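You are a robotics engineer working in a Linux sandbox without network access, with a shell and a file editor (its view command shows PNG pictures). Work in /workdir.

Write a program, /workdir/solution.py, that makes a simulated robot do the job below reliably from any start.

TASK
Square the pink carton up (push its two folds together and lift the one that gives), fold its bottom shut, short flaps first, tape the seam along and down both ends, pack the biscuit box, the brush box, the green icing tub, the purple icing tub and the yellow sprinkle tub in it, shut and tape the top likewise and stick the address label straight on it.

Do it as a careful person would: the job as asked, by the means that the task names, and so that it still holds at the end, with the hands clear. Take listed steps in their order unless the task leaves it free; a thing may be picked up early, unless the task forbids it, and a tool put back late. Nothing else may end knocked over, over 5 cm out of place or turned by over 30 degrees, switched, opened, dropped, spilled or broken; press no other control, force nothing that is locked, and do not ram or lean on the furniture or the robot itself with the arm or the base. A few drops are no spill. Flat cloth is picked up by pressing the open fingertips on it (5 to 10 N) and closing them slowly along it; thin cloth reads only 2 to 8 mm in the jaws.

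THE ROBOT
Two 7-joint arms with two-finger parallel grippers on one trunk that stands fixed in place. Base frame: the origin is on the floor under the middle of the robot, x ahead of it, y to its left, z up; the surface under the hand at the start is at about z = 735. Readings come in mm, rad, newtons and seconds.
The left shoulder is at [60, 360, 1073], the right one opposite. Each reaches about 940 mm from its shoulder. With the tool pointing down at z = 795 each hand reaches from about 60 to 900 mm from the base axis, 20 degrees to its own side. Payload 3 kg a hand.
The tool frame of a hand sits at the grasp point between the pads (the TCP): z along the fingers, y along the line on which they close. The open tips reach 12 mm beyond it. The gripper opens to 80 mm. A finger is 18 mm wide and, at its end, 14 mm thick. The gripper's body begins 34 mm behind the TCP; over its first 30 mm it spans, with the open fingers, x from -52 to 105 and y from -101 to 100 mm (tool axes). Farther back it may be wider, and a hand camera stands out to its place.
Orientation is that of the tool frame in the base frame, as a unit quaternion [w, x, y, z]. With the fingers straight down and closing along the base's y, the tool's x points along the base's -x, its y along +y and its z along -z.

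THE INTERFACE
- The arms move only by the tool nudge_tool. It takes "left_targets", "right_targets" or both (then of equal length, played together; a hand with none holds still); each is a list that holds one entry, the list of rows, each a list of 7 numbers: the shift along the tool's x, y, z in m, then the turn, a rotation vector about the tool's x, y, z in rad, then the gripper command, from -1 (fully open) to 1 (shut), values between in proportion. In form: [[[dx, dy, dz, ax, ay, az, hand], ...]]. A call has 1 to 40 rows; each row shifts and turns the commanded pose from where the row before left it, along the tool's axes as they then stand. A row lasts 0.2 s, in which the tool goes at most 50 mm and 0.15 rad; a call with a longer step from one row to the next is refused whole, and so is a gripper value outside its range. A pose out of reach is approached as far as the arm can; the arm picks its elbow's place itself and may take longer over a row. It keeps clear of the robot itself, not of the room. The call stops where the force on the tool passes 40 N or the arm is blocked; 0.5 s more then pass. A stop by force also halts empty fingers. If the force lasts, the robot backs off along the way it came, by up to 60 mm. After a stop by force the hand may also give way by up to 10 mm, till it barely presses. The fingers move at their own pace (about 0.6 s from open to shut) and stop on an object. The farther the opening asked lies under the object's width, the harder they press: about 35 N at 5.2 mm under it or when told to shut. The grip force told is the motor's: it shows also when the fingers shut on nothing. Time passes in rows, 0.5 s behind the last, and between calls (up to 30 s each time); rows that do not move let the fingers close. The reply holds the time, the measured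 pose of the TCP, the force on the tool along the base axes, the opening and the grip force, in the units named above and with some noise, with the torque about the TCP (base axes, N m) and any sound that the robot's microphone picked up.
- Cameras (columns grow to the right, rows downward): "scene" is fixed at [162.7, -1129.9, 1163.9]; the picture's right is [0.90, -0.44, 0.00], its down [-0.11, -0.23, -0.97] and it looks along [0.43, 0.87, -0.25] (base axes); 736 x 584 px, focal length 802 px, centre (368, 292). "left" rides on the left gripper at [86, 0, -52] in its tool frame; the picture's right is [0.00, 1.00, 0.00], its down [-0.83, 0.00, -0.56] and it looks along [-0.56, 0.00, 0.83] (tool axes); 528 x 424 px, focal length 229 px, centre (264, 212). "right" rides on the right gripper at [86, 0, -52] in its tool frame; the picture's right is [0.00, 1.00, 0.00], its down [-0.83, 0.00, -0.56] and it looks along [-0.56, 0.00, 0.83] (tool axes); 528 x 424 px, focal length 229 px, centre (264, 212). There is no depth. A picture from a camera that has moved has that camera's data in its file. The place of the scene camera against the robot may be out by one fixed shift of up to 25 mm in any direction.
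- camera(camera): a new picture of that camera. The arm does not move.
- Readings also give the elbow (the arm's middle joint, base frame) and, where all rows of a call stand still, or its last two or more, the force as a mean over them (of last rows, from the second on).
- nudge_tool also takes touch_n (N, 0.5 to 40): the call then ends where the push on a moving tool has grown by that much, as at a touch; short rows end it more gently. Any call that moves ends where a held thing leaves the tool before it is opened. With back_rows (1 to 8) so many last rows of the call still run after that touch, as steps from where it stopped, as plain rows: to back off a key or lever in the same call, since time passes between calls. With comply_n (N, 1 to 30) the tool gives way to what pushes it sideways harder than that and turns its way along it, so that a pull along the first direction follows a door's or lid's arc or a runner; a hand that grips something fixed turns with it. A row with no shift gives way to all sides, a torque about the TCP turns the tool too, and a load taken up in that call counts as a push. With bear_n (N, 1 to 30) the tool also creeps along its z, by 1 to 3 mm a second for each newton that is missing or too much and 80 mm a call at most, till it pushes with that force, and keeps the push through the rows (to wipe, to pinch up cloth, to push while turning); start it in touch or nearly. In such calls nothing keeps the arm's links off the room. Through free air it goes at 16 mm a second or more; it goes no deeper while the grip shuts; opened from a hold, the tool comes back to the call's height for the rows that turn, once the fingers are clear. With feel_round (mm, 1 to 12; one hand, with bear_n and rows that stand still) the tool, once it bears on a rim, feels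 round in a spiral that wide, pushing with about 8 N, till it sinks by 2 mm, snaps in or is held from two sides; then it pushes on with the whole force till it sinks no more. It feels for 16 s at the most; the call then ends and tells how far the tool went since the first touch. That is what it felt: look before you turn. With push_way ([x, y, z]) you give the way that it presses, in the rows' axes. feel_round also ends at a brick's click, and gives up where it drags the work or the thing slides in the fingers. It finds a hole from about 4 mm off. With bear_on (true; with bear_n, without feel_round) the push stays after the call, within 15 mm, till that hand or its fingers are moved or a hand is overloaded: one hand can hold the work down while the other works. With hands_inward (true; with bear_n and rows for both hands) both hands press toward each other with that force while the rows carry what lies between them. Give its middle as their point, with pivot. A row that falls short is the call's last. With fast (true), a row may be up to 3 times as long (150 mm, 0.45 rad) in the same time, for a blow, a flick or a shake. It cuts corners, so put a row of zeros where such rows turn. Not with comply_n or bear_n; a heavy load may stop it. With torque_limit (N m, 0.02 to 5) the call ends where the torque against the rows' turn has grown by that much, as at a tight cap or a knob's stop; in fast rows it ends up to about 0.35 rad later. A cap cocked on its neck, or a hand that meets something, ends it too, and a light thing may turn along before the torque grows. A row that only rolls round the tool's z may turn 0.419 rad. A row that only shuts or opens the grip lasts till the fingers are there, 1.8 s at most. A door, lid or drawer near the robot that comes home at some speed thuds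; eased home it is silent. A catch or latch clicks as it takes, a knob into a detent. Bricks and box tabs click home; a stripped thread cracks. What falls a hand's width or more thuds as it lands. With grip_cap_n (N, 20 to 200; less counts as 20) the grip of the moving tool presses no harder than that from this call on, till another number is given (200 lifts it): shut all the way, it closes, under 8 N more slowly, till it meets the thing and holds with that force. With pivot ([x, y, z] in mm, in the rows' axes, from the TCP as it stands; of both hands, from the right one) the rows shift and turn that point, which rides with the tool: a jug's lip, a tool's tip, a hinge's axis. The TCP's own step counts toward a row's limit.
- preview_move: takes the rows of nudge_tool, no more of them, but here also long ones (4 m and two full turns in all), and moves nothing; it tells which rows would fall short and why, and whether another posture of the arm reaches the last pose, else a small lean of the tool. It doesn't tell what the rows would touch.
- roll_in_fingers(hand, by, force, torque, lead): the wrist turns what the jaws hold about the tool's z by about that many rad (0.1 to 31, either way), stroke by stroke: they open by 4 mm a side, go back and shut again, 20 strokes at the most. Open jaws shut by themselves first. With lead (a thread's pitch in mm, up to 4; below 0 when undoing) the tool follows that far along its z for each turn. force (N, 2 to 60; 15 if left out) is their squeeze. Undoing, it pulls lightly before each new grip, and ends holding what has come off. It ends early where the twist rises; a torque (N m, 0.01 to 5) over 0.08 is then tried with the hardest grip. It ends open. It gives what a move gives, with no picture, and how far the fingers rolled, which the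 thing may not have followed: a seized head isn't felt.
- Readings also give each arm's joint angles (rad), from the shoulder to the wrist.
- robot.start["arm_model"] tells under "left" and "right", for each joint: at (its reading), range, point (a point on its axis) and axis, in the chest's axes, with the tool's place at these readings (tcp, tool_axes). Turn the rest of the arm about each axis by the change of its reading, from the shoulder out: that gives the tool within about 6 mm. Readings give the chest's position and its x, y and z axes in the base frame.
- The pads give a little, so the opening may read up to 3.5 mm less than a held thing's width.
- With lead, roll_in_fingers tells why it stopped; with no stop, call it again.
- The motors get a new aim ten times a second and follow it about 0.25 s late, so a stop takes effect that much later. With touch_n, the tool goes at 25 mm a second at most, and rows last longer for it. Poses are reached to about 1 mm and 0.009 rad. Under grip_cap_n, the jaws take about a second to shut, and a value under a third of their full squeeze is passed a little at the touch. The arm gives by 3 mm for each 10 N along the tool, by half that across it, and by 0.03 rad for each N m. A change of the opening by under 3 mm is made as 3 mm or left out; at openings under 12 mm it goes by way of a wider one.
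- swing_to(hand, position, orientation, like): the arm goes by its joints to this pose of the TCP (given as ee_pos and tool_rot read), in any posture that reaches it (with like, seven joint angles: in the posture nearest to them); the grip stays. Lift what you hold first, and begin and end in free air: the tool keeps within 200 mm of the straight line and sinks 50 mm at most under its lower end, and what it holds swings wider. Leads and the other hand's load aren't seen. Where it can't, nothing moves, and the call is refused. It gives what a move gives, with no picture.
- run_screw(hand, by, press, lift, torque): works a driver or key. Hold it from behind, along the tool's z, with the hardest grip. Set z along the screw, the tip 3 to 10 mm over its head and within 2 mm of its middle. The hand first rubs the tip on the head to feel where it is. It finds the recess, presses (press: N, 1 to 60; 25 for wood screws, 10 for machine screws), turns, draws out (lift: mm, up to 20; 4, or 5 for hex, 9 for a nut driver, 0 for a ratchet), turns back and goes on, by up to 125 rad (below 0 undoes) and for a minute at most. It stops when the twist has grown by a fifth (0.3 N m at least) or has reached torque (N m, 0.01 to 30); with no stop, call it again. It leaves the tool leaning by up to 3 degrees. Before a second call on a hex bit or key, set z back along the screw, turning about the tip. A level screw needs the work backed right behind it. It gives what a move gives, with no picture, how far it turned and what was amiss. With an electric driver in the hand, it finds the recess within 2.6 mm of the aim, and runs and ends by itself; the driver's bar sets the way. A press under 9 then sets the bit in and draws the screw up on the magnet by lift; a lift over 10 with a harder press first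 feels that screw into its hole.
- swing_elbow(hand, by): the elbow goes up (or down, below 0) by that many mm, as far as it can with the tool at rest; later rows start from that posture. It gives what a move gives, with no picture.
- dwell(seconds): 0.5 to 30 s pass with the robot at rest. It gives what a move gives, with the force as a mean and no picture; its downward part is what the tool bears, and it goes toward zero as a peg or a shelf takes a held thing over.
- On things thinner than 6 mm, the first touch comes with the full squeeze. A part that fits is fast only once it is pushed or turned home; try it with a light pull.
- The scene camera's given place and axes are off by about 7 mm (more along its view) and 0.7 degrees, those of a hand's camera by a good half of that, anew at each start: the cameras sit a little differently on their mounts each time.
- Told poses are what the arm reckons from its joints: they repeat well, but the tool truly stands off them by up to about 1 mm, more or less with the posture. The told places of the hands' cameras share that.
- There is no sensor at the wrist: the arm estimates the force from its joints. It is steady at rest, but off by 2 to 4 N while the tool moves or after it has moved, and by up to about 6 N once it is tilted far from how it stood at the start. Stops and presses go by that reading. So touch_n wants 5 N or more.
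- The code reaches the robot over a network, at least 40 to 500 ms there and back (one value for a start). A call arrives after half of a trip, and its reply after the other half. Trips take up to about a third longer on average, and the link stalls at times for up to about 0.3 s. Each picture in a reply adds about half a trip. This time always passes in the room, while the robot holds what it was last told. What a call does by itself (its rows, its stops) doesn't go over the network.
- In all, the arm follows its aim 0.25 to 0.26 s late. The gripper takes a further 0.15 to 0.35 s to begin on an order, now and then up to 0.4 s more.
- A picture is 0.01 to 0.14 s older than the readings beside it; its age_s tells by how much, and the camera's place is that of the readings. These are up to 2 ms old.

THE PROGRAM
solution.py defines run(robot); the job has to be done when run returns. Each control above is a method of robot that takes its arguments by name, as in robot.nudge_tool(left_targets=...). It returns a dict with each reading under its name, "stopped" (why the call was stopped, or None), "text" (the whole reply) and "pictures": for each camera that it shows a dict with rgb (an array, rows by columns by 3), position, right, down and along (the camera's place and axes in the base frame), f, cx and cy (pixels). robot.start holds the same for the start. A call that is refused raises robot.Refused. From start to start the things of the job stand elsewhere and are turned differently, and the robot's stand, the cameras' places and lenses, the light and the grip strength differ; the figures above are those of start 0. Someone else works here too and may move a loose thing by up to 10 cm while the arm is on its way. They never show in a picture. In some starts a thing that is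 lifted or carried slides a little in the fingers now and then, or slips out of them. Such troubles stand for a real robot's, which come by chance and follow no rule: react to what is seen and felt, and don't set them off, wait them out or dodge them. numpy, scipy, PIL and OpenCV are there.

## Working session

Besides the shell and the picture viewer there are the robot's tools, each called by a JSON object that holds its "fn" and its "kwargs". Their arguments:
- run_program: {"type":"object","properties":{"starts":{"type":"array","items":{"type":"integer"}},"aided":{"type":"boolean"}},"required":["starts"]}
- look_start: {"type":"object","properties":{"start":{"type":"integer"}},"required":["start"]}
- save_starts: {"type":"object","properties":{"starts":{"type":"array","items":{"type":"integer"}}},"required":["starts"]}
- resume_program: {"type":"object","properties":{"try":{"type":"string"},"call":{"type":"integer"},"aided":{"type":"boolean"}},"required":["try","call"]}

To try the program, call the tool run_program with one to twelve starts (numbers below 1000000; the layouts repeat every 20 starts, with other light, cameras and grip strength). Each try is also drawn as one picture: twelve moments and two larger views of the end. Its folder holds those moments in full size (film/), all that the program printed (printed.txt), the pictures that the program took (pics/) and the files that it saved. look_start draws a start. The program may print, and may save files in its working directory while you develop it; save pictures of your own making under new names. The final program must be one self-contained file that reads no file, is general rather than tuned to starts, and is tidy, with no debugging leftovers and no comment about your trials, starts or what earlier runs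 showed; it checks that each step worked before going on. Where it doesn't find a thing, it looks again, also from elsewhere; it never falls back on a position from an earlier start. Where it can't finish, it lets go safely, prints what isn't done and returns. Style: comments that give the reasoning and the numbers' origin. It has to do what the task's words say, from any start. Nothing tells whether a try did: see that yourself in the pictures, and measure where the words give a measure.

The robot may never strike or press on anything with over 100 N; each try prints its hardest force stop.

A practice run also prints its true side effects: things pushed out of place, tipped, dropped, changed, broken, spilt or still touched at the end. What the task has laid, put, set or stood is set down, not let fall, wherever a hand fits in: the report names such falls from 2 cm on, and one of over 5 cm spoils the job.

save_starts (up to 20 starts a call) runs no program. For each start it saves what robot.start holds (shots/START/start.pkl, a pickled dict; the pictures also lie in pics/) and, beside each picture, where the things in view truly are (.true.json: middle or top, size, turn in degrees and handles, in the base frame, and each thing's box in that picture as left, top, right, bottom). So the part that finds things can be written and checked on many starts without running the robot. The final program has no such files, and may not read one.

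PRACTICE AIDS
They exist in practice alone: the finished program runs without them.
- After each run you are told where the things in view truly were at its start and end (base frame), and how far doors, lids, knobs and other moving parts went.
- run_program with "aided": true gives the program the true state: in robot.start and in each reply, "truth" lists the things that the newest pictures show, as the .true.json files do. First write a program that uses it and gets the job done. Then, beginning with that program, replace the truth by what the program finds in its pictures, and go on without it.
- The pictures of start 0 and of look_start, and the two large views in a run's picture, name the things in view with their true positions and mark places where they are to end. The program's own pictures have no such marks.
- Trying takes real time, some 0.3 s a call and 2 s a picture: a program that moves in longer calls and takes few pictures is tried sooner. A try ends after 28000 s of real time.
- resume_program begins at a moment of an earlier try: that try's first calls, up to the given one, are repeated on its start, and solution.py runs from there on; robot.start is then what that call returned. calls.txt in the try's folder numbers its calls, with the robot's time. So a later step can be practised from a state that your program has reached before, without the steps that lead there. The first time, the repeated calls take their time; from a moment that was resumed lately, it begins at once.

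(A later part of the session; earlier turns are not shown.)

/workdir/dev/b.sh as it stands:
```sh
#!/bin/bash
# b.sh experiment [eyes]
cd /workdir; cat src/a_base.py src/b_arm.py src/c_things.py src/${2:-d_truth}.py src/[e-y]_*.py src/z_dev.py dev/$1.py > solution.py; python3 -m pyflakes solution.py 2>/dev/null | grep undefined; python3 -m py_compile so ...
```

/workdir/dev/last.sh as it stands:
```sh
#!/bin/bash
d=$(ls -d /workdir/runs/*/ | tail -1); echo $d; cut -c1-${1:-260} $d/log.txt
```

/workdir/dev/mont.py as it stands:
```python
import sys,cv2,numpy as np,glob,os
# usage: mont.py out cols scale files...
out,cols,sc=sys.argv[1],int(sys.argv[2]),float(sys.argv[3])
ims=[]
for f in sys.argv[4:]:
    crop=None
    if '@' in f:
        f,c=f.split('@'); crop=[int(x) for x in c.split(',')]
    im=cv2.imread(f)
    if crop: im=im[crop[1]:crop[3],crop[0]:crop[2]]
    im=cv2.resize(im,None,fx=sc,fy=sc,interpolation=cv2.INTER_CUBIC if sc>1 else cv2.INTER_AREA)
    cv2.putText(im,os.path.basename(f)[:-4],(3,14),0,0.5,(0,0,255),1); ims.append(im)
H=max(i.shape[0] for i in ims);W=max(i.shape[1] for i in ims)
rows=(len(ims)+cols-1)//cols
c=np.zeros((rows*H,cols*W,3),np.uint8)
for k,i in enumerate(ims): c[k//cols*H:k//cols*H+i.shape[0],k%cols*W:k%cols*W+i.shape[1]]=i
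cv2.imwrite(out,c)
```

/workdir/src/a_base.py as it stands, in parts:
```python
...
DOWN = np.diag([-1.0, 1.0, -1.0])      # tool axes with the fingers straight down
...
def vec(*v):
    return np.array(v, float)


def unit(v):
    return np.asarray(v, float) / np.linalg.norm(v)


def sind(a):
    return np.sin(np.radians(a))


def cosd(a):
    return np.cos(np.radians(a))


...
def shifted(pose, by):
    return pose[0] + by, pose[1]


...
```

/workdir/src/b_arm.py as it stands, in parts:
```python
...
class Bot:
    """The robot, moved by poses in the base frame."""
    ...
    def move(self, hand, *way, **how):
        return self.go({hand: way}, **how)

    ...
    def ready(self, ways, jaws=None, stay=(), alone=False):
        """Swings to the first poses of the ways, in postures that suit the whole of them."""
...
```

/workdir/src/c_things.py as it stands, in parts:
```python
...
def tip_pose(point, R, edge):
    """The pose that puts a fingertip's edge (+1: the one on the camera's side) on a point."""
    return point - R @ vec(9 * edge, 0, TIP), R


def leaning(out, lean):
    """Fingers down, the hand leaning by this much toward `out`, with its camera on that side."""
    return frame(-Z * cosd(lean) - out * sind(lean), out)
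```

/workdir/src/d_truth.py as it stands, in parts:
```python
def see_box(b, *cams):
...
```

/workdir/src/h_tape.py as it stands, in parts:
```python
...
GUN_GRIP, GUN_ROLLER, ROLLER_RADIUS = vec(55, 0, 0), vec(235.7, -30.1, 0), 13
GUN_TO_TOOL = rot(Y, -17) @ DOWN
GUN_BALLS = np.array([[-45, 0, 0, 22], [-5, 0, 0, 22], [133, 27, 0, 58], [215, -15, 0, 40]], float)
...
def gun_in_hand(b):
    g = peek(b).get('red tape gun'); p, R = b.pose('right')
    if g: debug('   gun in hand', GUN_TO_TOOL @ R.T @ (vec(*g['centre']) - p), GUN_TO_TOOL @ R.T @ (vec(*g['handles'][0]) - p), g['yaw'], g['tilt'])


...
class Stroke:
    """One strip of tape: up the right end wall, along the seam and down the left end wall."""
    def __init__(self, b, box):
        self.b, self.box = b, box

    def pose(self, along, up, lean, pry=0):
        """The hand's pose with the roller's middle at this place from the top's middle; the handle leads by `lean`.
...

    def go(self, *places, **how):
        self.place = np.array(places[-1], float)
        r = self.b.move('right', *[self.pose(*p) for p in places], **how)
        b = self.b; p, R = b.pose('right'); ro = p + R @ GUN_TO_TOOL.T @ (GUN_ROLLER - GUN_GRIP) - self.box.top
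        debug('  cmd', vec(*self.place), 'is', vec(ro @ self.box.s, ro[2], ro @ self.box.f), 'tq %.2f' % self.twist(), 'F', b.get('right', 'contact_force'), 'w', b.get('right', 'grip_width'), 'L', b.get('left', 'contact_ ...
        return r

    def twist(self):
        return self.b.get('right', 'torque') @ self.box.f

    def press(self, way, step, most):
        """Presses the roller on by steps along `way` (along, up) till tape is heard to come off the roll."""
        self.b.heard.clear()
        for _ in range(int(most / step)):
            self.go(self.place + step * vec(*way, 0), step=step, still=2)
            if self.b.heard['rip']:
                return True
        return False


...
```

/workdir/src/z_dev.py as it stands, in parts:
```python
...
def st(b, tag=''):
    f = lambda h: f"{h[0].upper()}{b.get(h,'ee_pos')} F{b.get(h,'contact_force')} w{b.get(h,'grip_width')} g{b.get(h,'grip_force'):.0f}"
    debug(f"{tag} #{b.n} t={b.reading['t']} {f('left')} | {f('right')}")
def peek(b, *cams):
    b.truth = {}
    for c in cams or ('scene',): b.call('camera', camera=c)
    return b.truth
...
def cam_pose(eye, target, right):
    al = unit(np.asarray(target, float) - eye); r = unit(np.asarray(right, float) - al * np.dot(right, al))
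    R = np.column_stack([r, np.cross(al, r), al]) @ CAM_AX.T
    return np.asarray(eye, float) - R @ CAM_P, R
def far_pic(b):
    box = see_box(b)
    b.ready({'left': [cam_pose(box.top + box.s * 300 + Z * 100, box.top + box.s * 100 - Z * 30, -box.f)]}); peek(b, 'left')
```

```bash
cd /workdir; dev/last.sh 200
```

```text
/workdir/runs/051_start4/
{'biscuit box': (765.0, 119.0, -30.0, 52.5, 26.0, 769.0), 'brush box': (735.0, -85.0, -105.0, 70.0, 17.0, 755.0), 'green icing tub': (747.0, -213.0, -69.0, 24.0, 24.0, 771.0), 'purple icing tub': (537
ready right 0.29 [-0.29, -0.35, 0.28, 2.68, 0.3, 0.52, -0.41]
down #8 t=174.6 L[ 480.   299.9 1140.2] F[-1.  -0.6 -1.6] w79.5 g0 | R[ 506.2 -374.4  764.1] F[ 1.8 -1.7  2. ] w50.1 g0
   gun in hand [38.5 20.6  0.1] [-54.6   1.9  -0.2] 9.0 0
gripped #10 t=177.0 L[ 480.   299.9 1140.2] F[-1.2 -0.3 -1.7] w79.5 g0 | R[ 506.3 -374.4  764.2] F[ 1.9 -1.5  2.6] w22.1 g24
   gun in hand [38.9 17.5 -0.1] [-54.8   1.   -0.3] 9.0 0
   gun in hand [38.9 17.5 -0.5] [-54.   -0.2   0.6] 9.0 1
box [485.5 -38.4 911.5] 93.0 tilt 90 z 861.0 bbf=47.2 fbf=49.2 lbf=90.9 lw=87.4 rbf=91.8 rtf=-0.0 rw=87.4
ready left 0.10 [-0.02, -0.12, -0.09, 1.88, -0.01, 1.39, -0.11]
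   >> swing_to refused: it found no way there; nothing moved
   >> swing_to refused: it found no way there; nothing moved
   >> swing_to refused: it found no way there; nothing moved
ready right 0.12 [0.22, -0.68, -0.07, 2.6, -1.97, 0.13, -1.18]
ready left 0.27 [0.57, -0.13, 0.05, 2.17, 0.17, 1.0, -0.99]
 #21 t=198.3 L[483.2  37.  929.3] F[-0.2  0.9 12.7] w78.4 g0 | R[ 495.6 -238.4 1225.2] F[ 0.6 -1.8 -3. ] w21.8 g24
 #23 t=203.4 L[482.3  50.1 928.3] F[-1.7 -0.3 17.5] w55.4 g0 | R[ 495.5 -238.4 1225.2] F[ 0.2 -0.7 -3.4] w21.8 g24
box [484.5 -38.4 911.5] 93.0 tilt 90 z 861.0 bbf=90.3 bw=92.6 fbf=90.3 lbf=90.8 ltf=0.0 lw=87.4 rbf=91.8
   gun in hand [39.1 16.8 -0.7] [-53.8   0.3   0.5] 18.0 91
  cmd [-150.  -50.    4.] is [-150.8  -49.8   -0.8] tq 0.15 F [ 1.5 -1.1 -4.4] w 21.8 L [-1.4 -0.3 16.4] {}
  cmd [-126.  -50.    4.] is [-127.2  -50.    -1.1] tq 0.09 F [ 1.5  0.3 -3.2] w 21.8 L [-1.5 -0.5 16.8] {}
  cmd [-121.  -50.    4.    1.] is [-124.  -50.    0.] tq -0.36 F [ 0.3 -5.3 -4.4] w 22.1 L [-1.6 -0.2 16.9] {}
   >> heard: rip
  cmd [-121.  -50.    4.    2.] is [-122.4  -49.9   -0.1] tq -0.58 F [ 0.6 -3.8 -4. ] w 22.1 L [-1.6 -0.3 17.1] {'rip': 1}
  cmd [-121.  -50.    4.    3.] is [-119.6  -49.4   -0.3] tq -0.68 F [ 1.3 -4.4 -3.5] w 22.1 L [-1.7  0.  17.4] {'rip': 1}
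  cmd [-121.  -50.    4.    4.] is [-116.1  -48.9    0.4] tq -0.80 F [ 2.2 -3.5 -2.5] w 22.4 L [-1.6  0.  17.6] {'rip': 1}
  cmd [-121.  -50.    4.    6.] is [-108.9  -48.1    0.1] tq -0.78 F [ 2.1 -5.2 -4.5] w 23.0 L [-1.4  0.2 18.2] {'rip': 1}
  cmd [-121.  -40.    4.    8.] is [-103.3  -37.    -0.1] tq -0.70 F [ 1.3 -4.2 -5.2] w 23.2 L [-1.2  1.5 20.2] {'rip': 1}
  cmd [-121.  -30.    4.   10.] is [-96.7 -26.4  -0.5] tq -0.60 F [ 2.1 -5.7 -4.7] w 23.8 L [-1.   1.3 21.1] {'rip': 1}
   >> heard: rip
  cmd [-121.  -20.    4.   12.] is [-90.7 -14.3   0.1] tq -0.71 F [ 2.5 -6.  -2.9] w 24.4 L [-1.1  1.5 22.2] {'rip': 2}
  cmd [-121.  -10.    4.   14.] is [-85.5  -2.1  -0.2] tq -0.69 F [ 0.9 -6.2 -5.4] w 24.9 L [-1.1  1.9 22.8] {'rip': 2}
   gun in hand [38.4 23.1  0.8] [-52.2  -7.7  -0. ] -152.0 89
  cmd [-100.   20.   10.] is [-100.2   20.7   -0.5] tq 0.22 F [ 2.  -1.8 -2. ] w 22.1 L [-1.2 -0.2 16.8] {'rip': 2}
   gun in hand [43.  17.1  1.1] [-50.4   0.1  -0.5] -92.0 89
  cmd [-100.    18.5   10. ] is [-100.4   18.9   -0.4] tq 0.23 F [ 1.8 -1.9 -2.7] w 21.8 L [-1.3 -0.1 16.8] {}
  cmd [-100.   17.   10.] is [-100.3   17.6   -0.6] tq 0.22 F [ 1.3 -1.1 -3.3] w 21.8 L [-1.2 -0.2 17. ] {}
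  cmd [-100.    15.5   10. ] is [-100.5   15.9   -0.7] tq 0.20 F [ 1.3 -0.5 -2.1] w 21.8 L [-1.3 -0.1 16.7] {}
  cmd [-100.   14.   10.] is [-100.3   15.    -0.3] tq 0.16 F [1.9 0.8 0.2] w 21.8 L [-1.2 -0.2 16.6] {}
   >> heard: rip
  cmd [-100.    12.5   10. ] is [-100.3   14.9   -0.2] tq 0.14 F [1.9 0.8 4.1] w 21.8 L [-1.3  0.  16.7] {'rip': 1}
   >> heard: rip
  cmd [-70.   11.5  10. ] is [-72.4  14.9   0.1] tq -0.05 F [ 0.8 -0.5  5.9] w 21.8 L [-1.4  0.3 16.7] {'rip': 2}
   >> heard: rip
  cmd [-40.   11.5  10. ] is [-42.7  15.   -0.1] tq 0.07 F [ 1.3 -1.8  5.6] w 21.8 L [-1.2  0.1 17.1] {'rip': 3}
   >> heard: rip, rip
  cmd [10.  11.5 10. ] is [ 6.5 14.7 -0.1] tq 0.10 F [ 1.  -1.7  5.6] w 21.8 L [-1.4  0.3 16.6] {'rip': 5}
box [484.5 -38.4 911.5] 93.0 tilt 90 z 861.0 bbf=90.4 bw=92.6 fbf=90.3 lbf=90.8 ltf=0.0 lw=87.4 rbf=91.8
ready left 0.10 [-0.05, -0.12, -0.06, 1.88, -0.01, 1.39, -0.11]
   >> heard: rip
  cmd [50.  11.5 10. ] is [46.5 14.9 -0.9] tq -0.08 F [ 1.6 -2.8  8.4] w 22.1 L [-0.1 -0.2 -1.7] {'rip': 6}
   >> heard: rip, rip
  cmd [100.   11.5  10. ] is [96.7 15.  -0.9] tq -0.05 F [ 1.4 -1.1  7.6] w 22.1 L [ 0.1  0.  -1. ] {'rip': 8}
   >> heard: rip, rip, rip
  cmd [98. 20. 82.] is [96.9 16.9 -1.4] tq 0.46 F [ 0.4 -1.4 -5.2] w 21.8 L [-0.7 -1.5  0.1] {'rip': 11}
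box [484.5 -38.4 911.5] 93.0 tilt 90 z 861.0 bbf=90.3 bw=92.6 fbf=90.3 ftf=0.8 lbf=90.8 ltf=0.0 lw=87.4 rbf=91.7
ready left 0.07 [0.23, 0.55, 0.44, 1.45, 0.08, 1.37, -2.12]
 #61 t=282.0 L[544.8 -46.2 928.4] F[-1.2  1.8 18.5] w79.5 g0 | R[467.4 232.2 988.3] F[-0.4 -1.7 -2.9] w21.8 g24
box [486.5 -38.4 911.5] 93.0 tilt 90 z 861.0 bbf=90.3 btf=1.4 bw=92.6 fbf=90.3 lbf=90.8 lw=87.4 rbf=91.7 rw=87.4
   gun in hand [42.1 17.2  0.9] [-51.5   0.    0.5] -87.0 90
  cmd [128.  -9.  82.] is [125.3  -8.8  -2.6] tq 0.36 F [ 1.5 -1.4 -3.6] w 21.8 L [-1.3  1.9 18.4] {'rip': 11}
  cmd [126.5  -9.   82. ] is [124.1  -9.2  -2.4] tq 0.39 F [ 2.5 -2.5 -4. ] w 21.8 L [-1.   1.8 18.2] {}
  cmd [125.  -9.  82.] is [123.4  -9.7  -2.5] tq 0.54 F [ 0.5  1.5 -2.7] w 21.8 L [-0.8  1.6 18. ] {}
   >> heard: snap, rip
  cmd [123.5  -9.   82. ] is [123.   -9.8  -2.7] tq 0.57 F [ 0.3  1.4 -3.2] w 21.8 L [-0.7  0.8 18.2] {'snap': 1, 'rip': 1}
   >> heard: rip
  cmd [123. -18.  82.] is [122.8 -18.6  -2.5] tq 0.60 F [ 1.2  4.2 -3. ] w 21.8 L [-0.6  0.5 18. ] {'snap': 1, 'rip': 2}
  cmd [122.5 -28.   82. ] is [122.9 -29.2  -3.4] tq 0.69 F [ 1.1  4.  -3.9] w 22.1 L [-0.7  0.1 17.9] {'snap': 1, 'rip': 2}
   >> heard: rip
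  cmd [122. -38.  82.] is [122.1 -38.9  -3.5] tq 0.74 F [ 1.9  3.8 -1.6] w 22.1 L [-0.5 -0.5 17.9] {'snap': 1, 'rip': 3}
  cmd [121.5 -48.   82. ] is [122.  -49.3  -3.9] tq 0.76 F [-0.3  5.  -1. ] w 22.1 L [-0.3 -0.9 17.9] {'snap': 1, 'rip': 3}
   gun in hand [41.7 16.5  0.8] [-52.    0.2   0.4] -87.0 90
  cmd [126.5 -66.   52. ] is [123.2 -65.8  -2.9] tq 0.41 F [ 0.3 -1.7 -4.8] w 22.1 L [-0.5 -0.6 17.9] {}
  cmd [125.5 -66.   48. ] is [121.6 -65.9  -3. ] tq 0.32 F [ 0.3  0.  -3.4] w 22.1 L [-0.4 -0.5 17.7] {}
  cmd [125.5 -66.   45. ] is [121.9 -65.6  -2.4] tq 0.36 F [ 0.4 -0.5 -3.2] w 22.1 L [-0.3 -0.6 17.8] {}
  cmd [125.5 -66.   42. ] is [121.7 -65.7  -2.5] tq 0.26 F [ 0.3 -0.1 -2.8] w 22.1 L [-0.4 -0.6 17.8] {}
  cmd [125.5 -66.   39. ] is [122.1 -65.6  -3.9] tq 0.26 F [ 1.3  2.7 -2.9] w 22.1 L [-0.3 -0.6 17.8] {}
  cmd [125.5 -66.   36. ] is [125.7 -64.7  -4.4] tq 0.56 F [0.9 6.8 0.7] w 22.1 L [-0.4 -0.9 17.8] {}
  cmd [125.5 -66.   33. ] is [127.6 -63.4  -3.9] tq 0.67 F [2.1 9.4 2.3] w 22.1 L [-0.7 -1.5 17.8] {}
  cmd [125.5 -66.   30. ] is [128.5 -62.   -3.8] tq 0.52 F [ 0.5 10.   5. ] w 22.7 L [-0.5 -1.7 17.5] {}
  cmd [150. -60.  45.] is [147.2 -60.2  -2.9] tq 0.38 F [ 1.8 -2.2 -4. ] w 22.7 L [-0.8 -1.3 17.9] {}
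box [485.5 -40.3 911.5] 93.0 tilt 90 z 861.0 bbf=90.4 btf=1.2 bw=92.5 fbf=90.2 lbf=90.8 lw=87.5 rbf=91.7 rw=87.5
  cmd [150. -30.  45.] is [147.2 -30.6  -2.7] tq 0.33 F [-0.6 -0.3 -4.1] w 22.7 L [-0.9 -0.8 18. ] {}
  cmd [150.   0.  40.] is [147.8   0.1  -3.4] tq 0.27 F [ 1.4  0.1 -3.7] w 22.7 L [-0.7 -1.  17.7] {}
   >> right hand out of reach, approached as far as the arm can: row 11 (row 11: the arm would meet the other arm; short by 3.0 mm and 0.0 rad)
   >> heard: snap
```

```bash
cd /workdir; ls runs/051_start4/pics | grep png | tr '\n' ' '; d=runs/051_start4/pics; python3 dev/mont.py v/m.png 3 2.4 $(ls $d/*scene.png | tail -7 | head -6 | sed 's/$/@200,150,460,440/')
```

```text
095_scene.png 096_left.png 097_right.png 098_scene.png 103_scene.png 105_scene.png 108_scene.png 109_scene.png 123_scene.png 124_scene.png 137_scene.png 139_scene.png 149_scene.png 150_left.png 159_scene.png 164_scene.png 165_scene.png 175_scene.png 186_scene.png 
```

View /workdir/v/m.png

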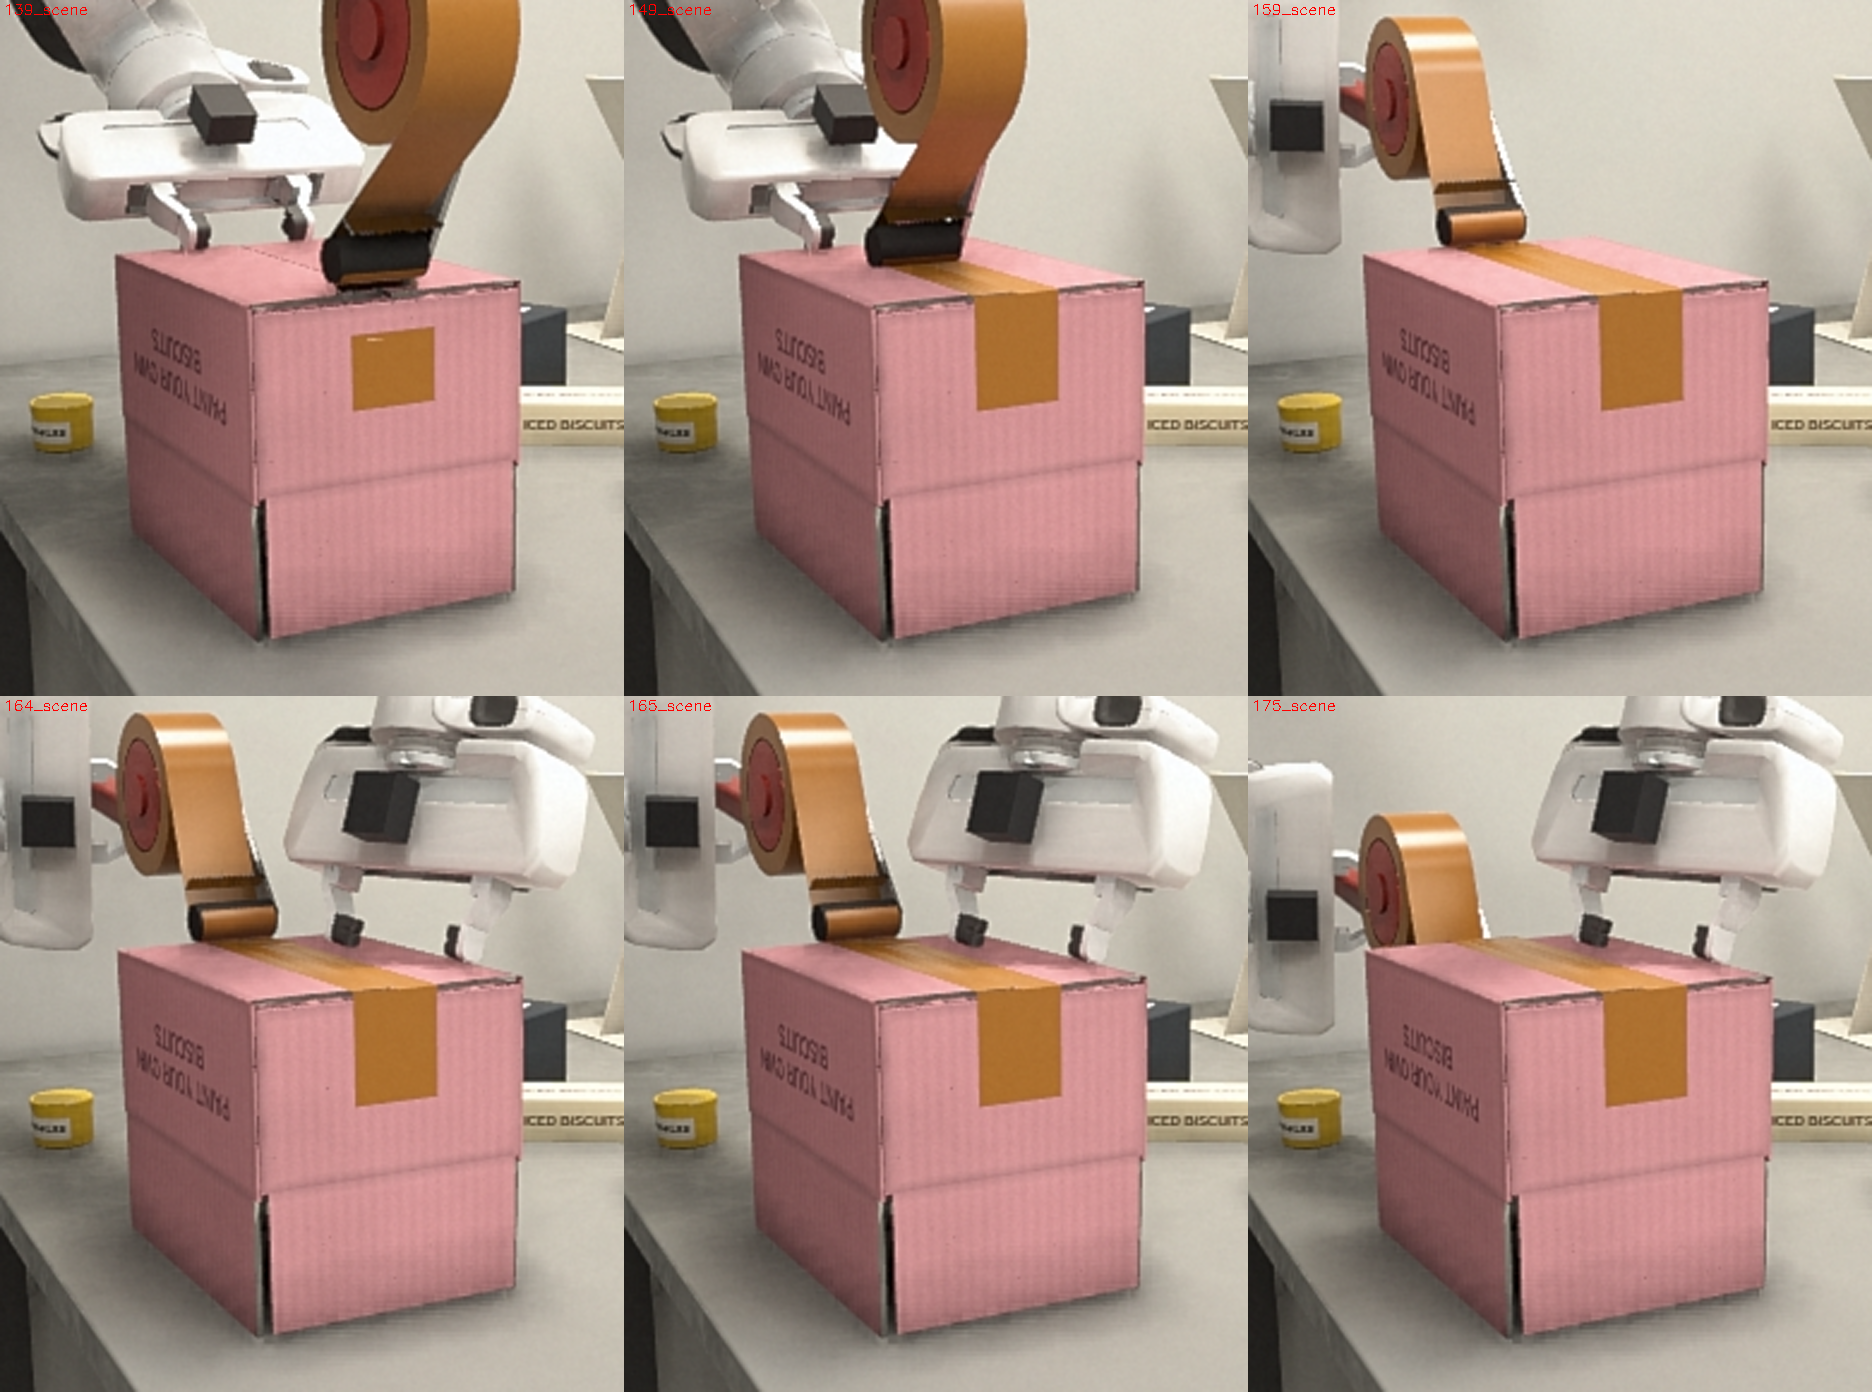

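```bash
cd /workdir; sed -n 116,134p runs/051_start4/calls.txt | cut -c1-100
cat > dev/e23.py <<'EOF'
def run(robot):
    b = Bot(robot); box = see_box(b); k = Stroke(b, box); s, f = box.s, box.f
    b.arms['right'].load = np.c_[(GUN_BALLS[:, :3] - GUN_GRIP) @ GUN_TO_TOOL, GUN_BALLS[:, 3]]
    b.ready({'left': [cam_pose(box.top + s * 215 + f * 150 + Z * 40, box.top + s * 108 - Z * 20, unit(s * 150 - f * 107) * -1)]}); peek(b, 'left')
    for pl in ((70, 11.5, 10), (85, 11.5, 10), (92, 11.5, 10), (100, 11.5, 10)): k.go(pl, step=5, still=3)
    peek(b, 'left')
    k.go((100, 18, 10), step=4, still=3)
    for lean in (20, 30, 40, 50, 60, 70, 82): k.go((99, 20, lean), turn=0.07, still=3)
    peek(b, 'left')
    k.go((118, 18, 82), step=3, still=3); k.go((128, 4, 82), step=3, still=3); k.go((128, -9, 82), step=3, still=3); peek(b, 'left')
EOF
dev/b.sh e23
```

```text
116 244.3 s nudge_tool
117 244.4 s camera
118 244.7 s camera
119 247.0 s nudge_tool
120 249.1 s nudge_tool
121 252.7 s swing_to
122 255.6 s nudge_tool
123 258.9 s nudge_tool
124 267.5 s nudge_tool
125 272.0 s nudge_tool
126 272.2 s camera
127 273.6 s nudge_tool
128 277.1 s swing_to
129 279.2 s nudge_tool
130 282.0 s nudge_tool
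131 282.2 s camera
132 282.4 s camera
133 287.4 s nudge_tool
134 288.6 s nudge_tool
```

{"fn": "resume_program", "kwargs": {"try": "runs/051_start4", "call": 122, "aided": true}}

```text
start 4: the program ran to its end; ended at 290 s after 21 calls; force stops 0; side effects: parcel gun is still touched; picture: runs/052_start4/film.png
truly, at the start (base frame, mm): pink carton middle [505.0, 48.0, 737.0], turned -88.0 degrees; biscuit box middle [765.0, 119.0, 752.0], turned -30.0 degrees; pink carton inside top [460.0, 46.0, 813.0], turned -88.0 degrees; brush box middle [735.0, -85.0, 745.0], turned -105.0 degrees; green icing tub middle [747.0, -213.0, 753.0], turned -69.0 degrees; purple icing tub middle [537.0, 416.0, 753.0], turned -84.0 degrees; yellow sprinkle tub middle [409.0, 281.0, 753.0], turned -60.0 degrees; address label middle [744.0, 262.0, 810.0], turned -62.0 degrees; pink carton back top flap middle [600.0, -98.0, 746.0], turned to 0.0 degrees (shut 90.0, open 0.0); pink carton right top flap middle [597.0, -128.0, 739.0], turned to -0.0 degrees (shut 90.0, open 0.0); pink carton back wall middle [511.0, -102.0, 746.0], turned to 178.0 degrees (shut 90.0, open 0.0); pink carton right wall middle [513.0, -132.0, 739.0], turned to 2.0 degrees (shut 90.0, open 0.0); pink carton back bottom flap middle [423.0, -106.0, 746.0], turned to 0.0 degrees (shut 90.0, open 0.0); pink carton right bottom flap middle [428.0, -136.0, 739.0], turned to -0.0 degrees (shut 90.0, open 0.0); pink carton front top flap middle [594.0, 52.0, 737.0], turned to 0.0 degrees (shut 90.0, open 0.0); red tape gun middle [541.0, -348.0, 764.0], turned 9.0 degrees
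truly, at the end (base frame, mm): pink carton middle [408.0, -39.0, 861.0], turned -87.0 degrees; biscuit box middle [765.0, 119.0, 752.0], turned -30.0 degrees; pink carton inside top [484.0, -35.0, 906.0], turned -87.0 degrees; brush box middle [735.0, -85.0, 745.0], turned -105.0 degrees; green icing tub middle [747.0, -213.0, 753.0], turned -69.0 degrees; yellow sprinkle tub middle [409.0, 281.0, 753.0], turned -60.0 degrees; address label middle [744.0, 262.0, 810.0], turned -62.0 degrees; red tape gun middle [467.0, 219.0, 969.0], turned -91.0 degrees; pink carton left bottom flap middle [480.0, 30.0, 908.0], turned to 90.8 degrees (shut 90.0, open 0.0); pink carton left wall middle [479.0, 68.0, 861.0], turned to 87.4 degrees (shut 90.0, open 0.0); pink carton back bottom flap middle [523.0, -40.0, 912.0], turned to 90.3 degrees (shut 90.0, open 0.0); pink carton back wall middle [561.0, -38.0, 861.0], turned to 92.6 degrees (shut 90.0, open 0.0); pink carton front bottom flap middle [446.0, -37.0, 912.0], turned to 90.3 degrees (shut 90.0, open 0.0); pink carton left top flap middle [479.0, 68.0, 777.0], turned to 0.0 degrees (shut 90.0, open 0.0); pink carton right bottom flap middle [490.0, -107.0, 907.0], turned to 91.8 degrees (shut 90.0, open 0.0); pink carton back top flap middle [561.0, -38.0, 773.0], turned to 0.2 degrees (shut 90.0, open 0.0)
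truly, parts that move: pink carton back top flap turns from 90 (shut) to 0 (open) degrees: 0 at the start, 0 to 0.9 on the way, 0.2 at the end; pink carton right top flap turns from 90 (shut) to 0 (open) degrees: -0 at the start, -0 to -0 on the way, -0 at the end; pink carton back wall turns from 90 (shut) to 0 (open) degrees: 178 at the start, 92.6 to 178 on the way, 92.6 at the end; pink carton right wall turns from 90 (shut) to 0 (open) degrees: 2 at the start, 2 to 87.4 on the way, 87.4 at the end; pink carton back bottom flap turns from 90 (shut) to 0 (open) degrees: 0 at the start, 0 to 90.4 on the way, 90.3 at the end; pink carton right bottom flap turns from 90 (shut) to 0 (open) degrees: -0 at the start, -0 to 91.8 on the way, 91.8 at the end; pink carton front top flap turns from 90 (shut) to 0 (open) degrees: 0 at the start, 0 to 0.3 on the way, 0.3 at the end; pink carton front bottom flap turns from 90 (shut) to 0 (open) degrees: 49.2 at the start, 49.2 to 90.3 on the way, 90.3 at the end
```

```bash
cd /workdir; dev/last.sh 200; d=$(ls -d runs/*/ | tail -1); python3 dev/mont.py v/m.png 2 1.6 $(ls ${d}pics/*left.png | tail -4)
```

```text
/workdir/runs/052_start4/
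box [484.5 -38.4 911.5] 93.0 tilt 90 z 861.0 bbf=90.4 bw=92.6 fbf=90.3 lbf=90.8 lw=87.4 rbf=91.8 rw=87.4
ready left 0.73 [0.05, 0.33, 0.25, 1.94, 0.47, 1.32, -2.38]
   >> heard: rip
  cmd [70.  11.5 10. ] is [68.2 14.7 -0.1] tq -0.21 F [ 2.2 -2.7 14.6] w 22.1 L [ 1.5 -0.7 -1.9] {'rip': 1}
   >> heard: rip
  cmd [85.  11.5 10. ] is [83.3 14.7  0.2] tq -0.19 F [ 1.7 -1.3 14. ] w 22.1 L [ 1.4 -0.7 -1.8] {'rip': 2}
  cmd [92.  11.5 10. ] is [90.7 14.8  0.3] tq -0.03 F [ 1.1 -4.2 14.5] w 22.1 L [ 1.3 -1.  -2.3] {'rip': 2}
  cmd [100.   11.5  10. ] is [99.1 15.3  0. ] tq 0.13 F [ 1.2 -2.5 13.5] w 22.1 L [ 1.2 -1.1 -2.2] {'rip': 2}
   >> heard: rip
  cmd [100.  18.  10.] is [99.9 15.1 -1.3] tq 0.29 F [ 0.  -2.2 -2.2] w 22.1 L [ 1.3 -1.  -2.2] {'rip': 3}
  cmd [99. 20. 20.] is [99.9 16.3 -0.9] tq 0.35 F [ 1.2 -1.6 -3.3] w 21.8 L [ 1.3 -2.  -1.8] {'rip': 3}
  cmd [99. 20. 30.] is [99.5 16.1 -1.2] tq 0.34 F [ 0.4 -1.6 -3. ] w 21.8 L [ 0.7 -1.2 -2.8] {'rip': 3}
  cmd [99. 20. 40.] is [99.7 16.1 -1.6] tq 0.41 F [ 0.4 -3.1 -2.5] w 21.8 L [ 0.6 -0.9 -2.6] {'rip': 3}
  cmd [99. 20. 50.] is [99.2 16.8 -1. ] tq 0.44 F [ 1.  -2.1 -2.6] w 21.8 L [ 0.1 -1.6 -2.6] {'rip': 3}
  cmd [99. 20. 60.] is [99.1 17.5 -1.1] tq 0.42 F [ 0.4 -1.6 -3.7] w 21.8 L [-0.4 -1.3 -1.9] {'rip': 3}
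  cmd [99. 20. 70.] is [97.2 22.7 -1. ] tq 0.18 F [-1.8 -8.   6.3] w 21.8 L [  3.2   6.2 -10.6] {'rip': 3}
  cmd [99. 20. 82.] is [98.8 17.7 -2. ] tq 0.43 F [-1.4 -3.6 -1.3] w 22.1 L [ 4.   0.8 -3.9] {'rip': 3}
  cmd [118.  18.  82.] is [118.1  14.6  -1.7] tq 0.57 F [-0.4 -2.4 -2.3] w 22.1 L [ 1.1  0.6 -0.8] {'rip': 3}
  cmd [128.   4.  82.] is [128.3   1.6  -1.2] tq 0.40 F [ 0.9 -1.3 -3.7] w 22.1 L [-0.2  0.8 -1.8] {'rip': 3}
  cmd [128.  -9.  82.] is [128.3 -11.5  -0.7] tq 0.49 F [ 1.7 -0.8 -4.5] w 22.1 L [-1.2  0.1 -1.6] {'rip': 3}
```

View /workdir/v/m.png

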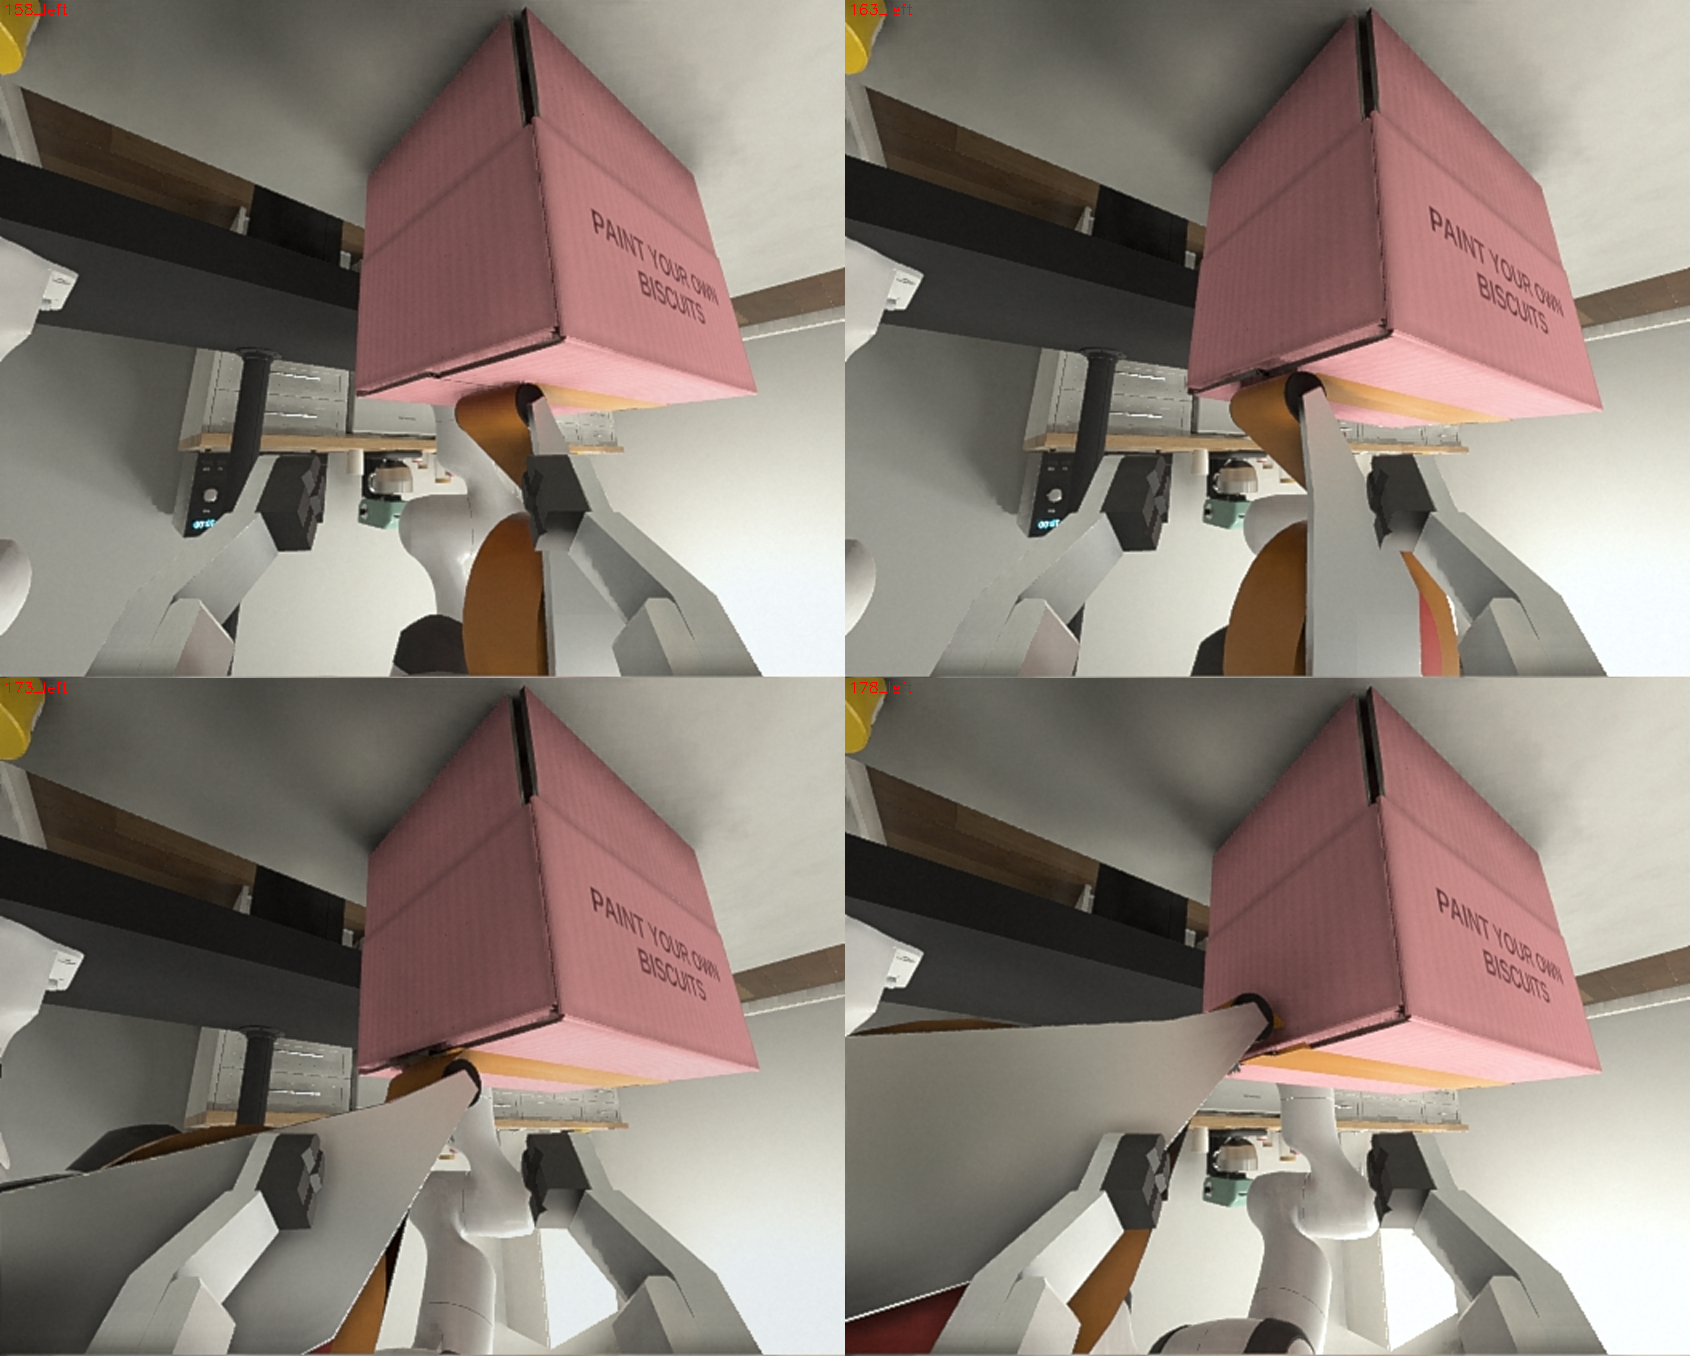

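```bash
cd /workdir; python3 - <<'EOF'
s=open('src/h_tape.py').read()
s=s.replace('''    def go(self, *places, **how):
        self.place = np.array(places[-1], float)
        r = self.b.move('right', *[self.pose(*p) for p in places], **how)
''','''    def go(self, *places, **how):
        """Moves through the places (along, up, lean, pry), turning about the roller on the way."""
        way = []
        for place in places:
            place = np.r_[place, 0][:4]
            last = place if self.place is None else self.place
            n = int(np.abs(place - last)[2:].max() / 4) + 1
            way += [self.pose(*(last + (place - last) * k / n)) for k in range(1, n + 1)]
            self.place = place
        r = self.b.move('right', *way, **how)
''').replace("self.b, self.box = b, box","self.b, self.box, self.place = b, box, None").replace("step * vec(*way, 0)","step * vec(*way, 0, 0)")
open('src/h_tape.py','w').write(s)
EOF
cat > dev/e23.py <<'EOF'
def run(robot):
    b = Bot(robot); box = see_box(b); k = Stroke(b, box); s, f = box.s, box.f
    b.arms['right'].load = np.c_[(GUN_BALLS[:, :3] - GUN_GRIP) @ GUN_TO_TOOL, GUN_BALLS[:, 3]]
    FAR = 82
    k.go((100, 11.5, 10), step=5, still=3)
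    k.go((100, 22, 10), (98, 24, FAR), step=14, still=3)
    plan_r = [k.pose(*p) for p in ((98, 15, FAR), (125, 0, FAR), (115, -50, FAR), (120, -66, 36), (150, -60, 45))]
    press = tip_pose(box.top + 62 * f - 10 * s - 10 * Z, leaning(f * cosd(20) + s * sind(20), 20), 1)
    hold = [shifted(press, 110 * Z + 40 * f), shifted(press, 25 * Z), press]
    b.ready({'left': hold + [press] * 4, 'right': plan_r[:1] * 3 + plan_r[1:]}, 80, stay=('right',))
    b.move('left', hold[1], step=15); b.move('left', press, step=3, still=2); st(b)
    k.box = box = see_box(b); gun_in_hand(b)
    k.go((120, 22, FAR), (130, 6, FAR), (130, -7, FAR), step=3, still=3)
    k.press((-1, 0), 1.5, 18)
    wall = k.place[0]
    for up in (-18, -28, -38, -48): k.go((k.place[0] - 0.5, up, FAR), step=3, still=3)
    b.heard.clear(); gun_in_hand(b)
    for lean in (70, 60, 50, 45, 42, 39, 36, 33, 30, 27, 24):
        k.go((wall - 3, -48, lean), step=8, still=3)
        if b.heard['snap']: break
    gun_in_hand(b); peek(b, 'left')
    k.go((135, -48, 45), step=8, still=3)
    for al in range(150, 230, 10): 
        k.go((al, -48, 45), step=5, still=2)
        if b.heard['snap']: break
    b.move('left', hold[0], step=15); b.ready({'left': [(vec(580, 420, 1200), DOWN)]})
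    k.go((180, 45, 35), (100, 80, 25), (-190, 130, 0), step=20)
    far_pic(b)
EOF
dev/b.sh e23
```

```text
(no output)
```

{"fn": "resume_program", "kwargs": {"try": "runs/051_start4", "call": 122, "aided": true}}

```text
start 4: the program ran to its end; ended at 331 s after 38 calls; force stops 0; side effects: parcel gun is still touched; picture: runs/053_start4/film.png
truly, at the start (base frame, mm): pink carton middle [505.0, 48.0, 737.0], turned -88.0 degrees; biscuit box middle [765.0, 119.0, 752.0], turned -30.0 degrees; pink carton inside top [460.0, 46.0, 813.0], turned -88.0 degrees; brush box middle [735.0, -85.0, 745.0], turned -105.0 degrees; green icing tub middle [747.0, -213.0, 753.0], turned -69.0 degrees; purple icing tub middle [537.0, 416.0, 753.0], turned -84.0 degrees; yellow sprinkle tub middle [409.0, 281.0, 753.0], turned -60.0 degrees; address label middle [744.0, 262.0, 810.0], turned -62.0 degrees; pink carton back top flap middle [600.0, -98.0, 746.0], turned to 0.0 degrees (shut 90.0, open 0.0); pink carton right top flap middle [597.0, -128.0, 739.0], turned to -0.0 degrees (shut 90.0, open 0.0); pink carton back wall middle [511.0, -102.0, 746.0], turned to 178.0 degrees (shut 90.0, open 0.0); pink carton right wall middle [513.0, -132.0, 739.0], turned to 2.0 degrees (shut 90.0, open 0.0); pink carton back bottom flap middle [423.0, -106.0, 746.0], turned to 0.0 degrees (shut 90.0, open 0.0); pink carton right bottom flap middle [428.0, -136.0, 739.0], turned to -0.0 degrees (shut 90.0, open 0.0); pink carton front top flap middle [594.0, 52.0, 737.0], turned to 0.0 degrees (shut 90.0, open 0.0); red tape gun middle [541.0, -348.0, 764.0], turned 9.0 degrees
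truly, at the end (base frame, mm): pink carton middle [409.0, -41.0, 861.0], turned -87.0 degrees; biscuit box middle [765.0, 119.0, 752.0], turned -30.0 degrees; pink carton inside top [486.0, -37.0, 906.0], turned -87.0 degrees; brush box middle [735.0, -85.0, 745.0], turned -105.0 degrees; green icing tub middle [747.0, -213.0, 753.0], turned -69.0 degrees; yellow sprinkle tub middle [409.0, 281.0, 753.0], turned -60.0 degrees; address label middle [744.0, 262.0, 810.0], turned -62.0 degrees; red tape gun middle [498.0, -276.0, 1177.0], turned 171.0 degrees; pink carton left wall middle [480.0, 67.0, 861.0], turned to 87.5 degrees (shut 90.0, open 0.0); pink carton left bottom flap middle [481.0, 28.0, 908.0], turned to 90.8 degrees (shut 90.0, open 0.0); pink carton left top flap middle [480.0, 67.0, 777.0], turned to 0.0 degrees (shut 90.0, open 0.0); pink carton front bottom flap middle [447.0, -39.0, 912.0], turned to 90.2 degrees (shut 90.0, open 0.0); pink carton back bottom flap middle [525.0, -41.0, 912.0], turned to 90.3 degrees (shut 90.0, open 0.0); pink carton back wall middle [563.0, -39.0, 861.0], turned to 92.5 degrees (shut 90.0, open 0.0); pink carton front top flap middle [409.0, -41.0, 773.0], turned to -0.0 degrees (shut 90.0, open 0.0); pink carton back top flap middle [562.0, -39.0, 773.0], turned to 1.1 degrees (shut 90.0, open 0.0)
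truly, parts that move: pink carton back top flap turns from 90 (shut) to 0 (open) degrees: 0 at the start, 0 to 1.2 on the way, 1.1 at the end; pink carton right top flap turns from 90 (shut) to 0 (open) degrees: -0 at the start, -0 to -0 on the way, -0 at the end; pink carton back wall turns from 90 (shut) to 0 (open) degrees: 178 at the start, 92.5 to 178 on the way, 92.5 at the end; pink carton right wall turns from 90 (shut) to 0 (open) degrees: 2 at the start, 2 to 87.5 on the way, 87.5 at the end; pink carton back bottom flap turns from 90 (shut) to 0 (open) degrees: 0 at the start, 0 to 90.4 on the way, 90.3 at the end; pink carton right bottom flap turns from 90 (shut) to 0 (open) degrees: -0 at the start, -0 to 91.8 on the way, 91.7 at the end; pink carton front top flap turns from 90 (shut) to 0 (open) degrees: 0 at the start, 0 to 0 on the way, -0 at the end; pink carton left bottom flap turns from 90 (shut) to 0 (open) degrees: 90.8 at the start, 90.8 to 90.8 on the way, 90.8 at the end
```

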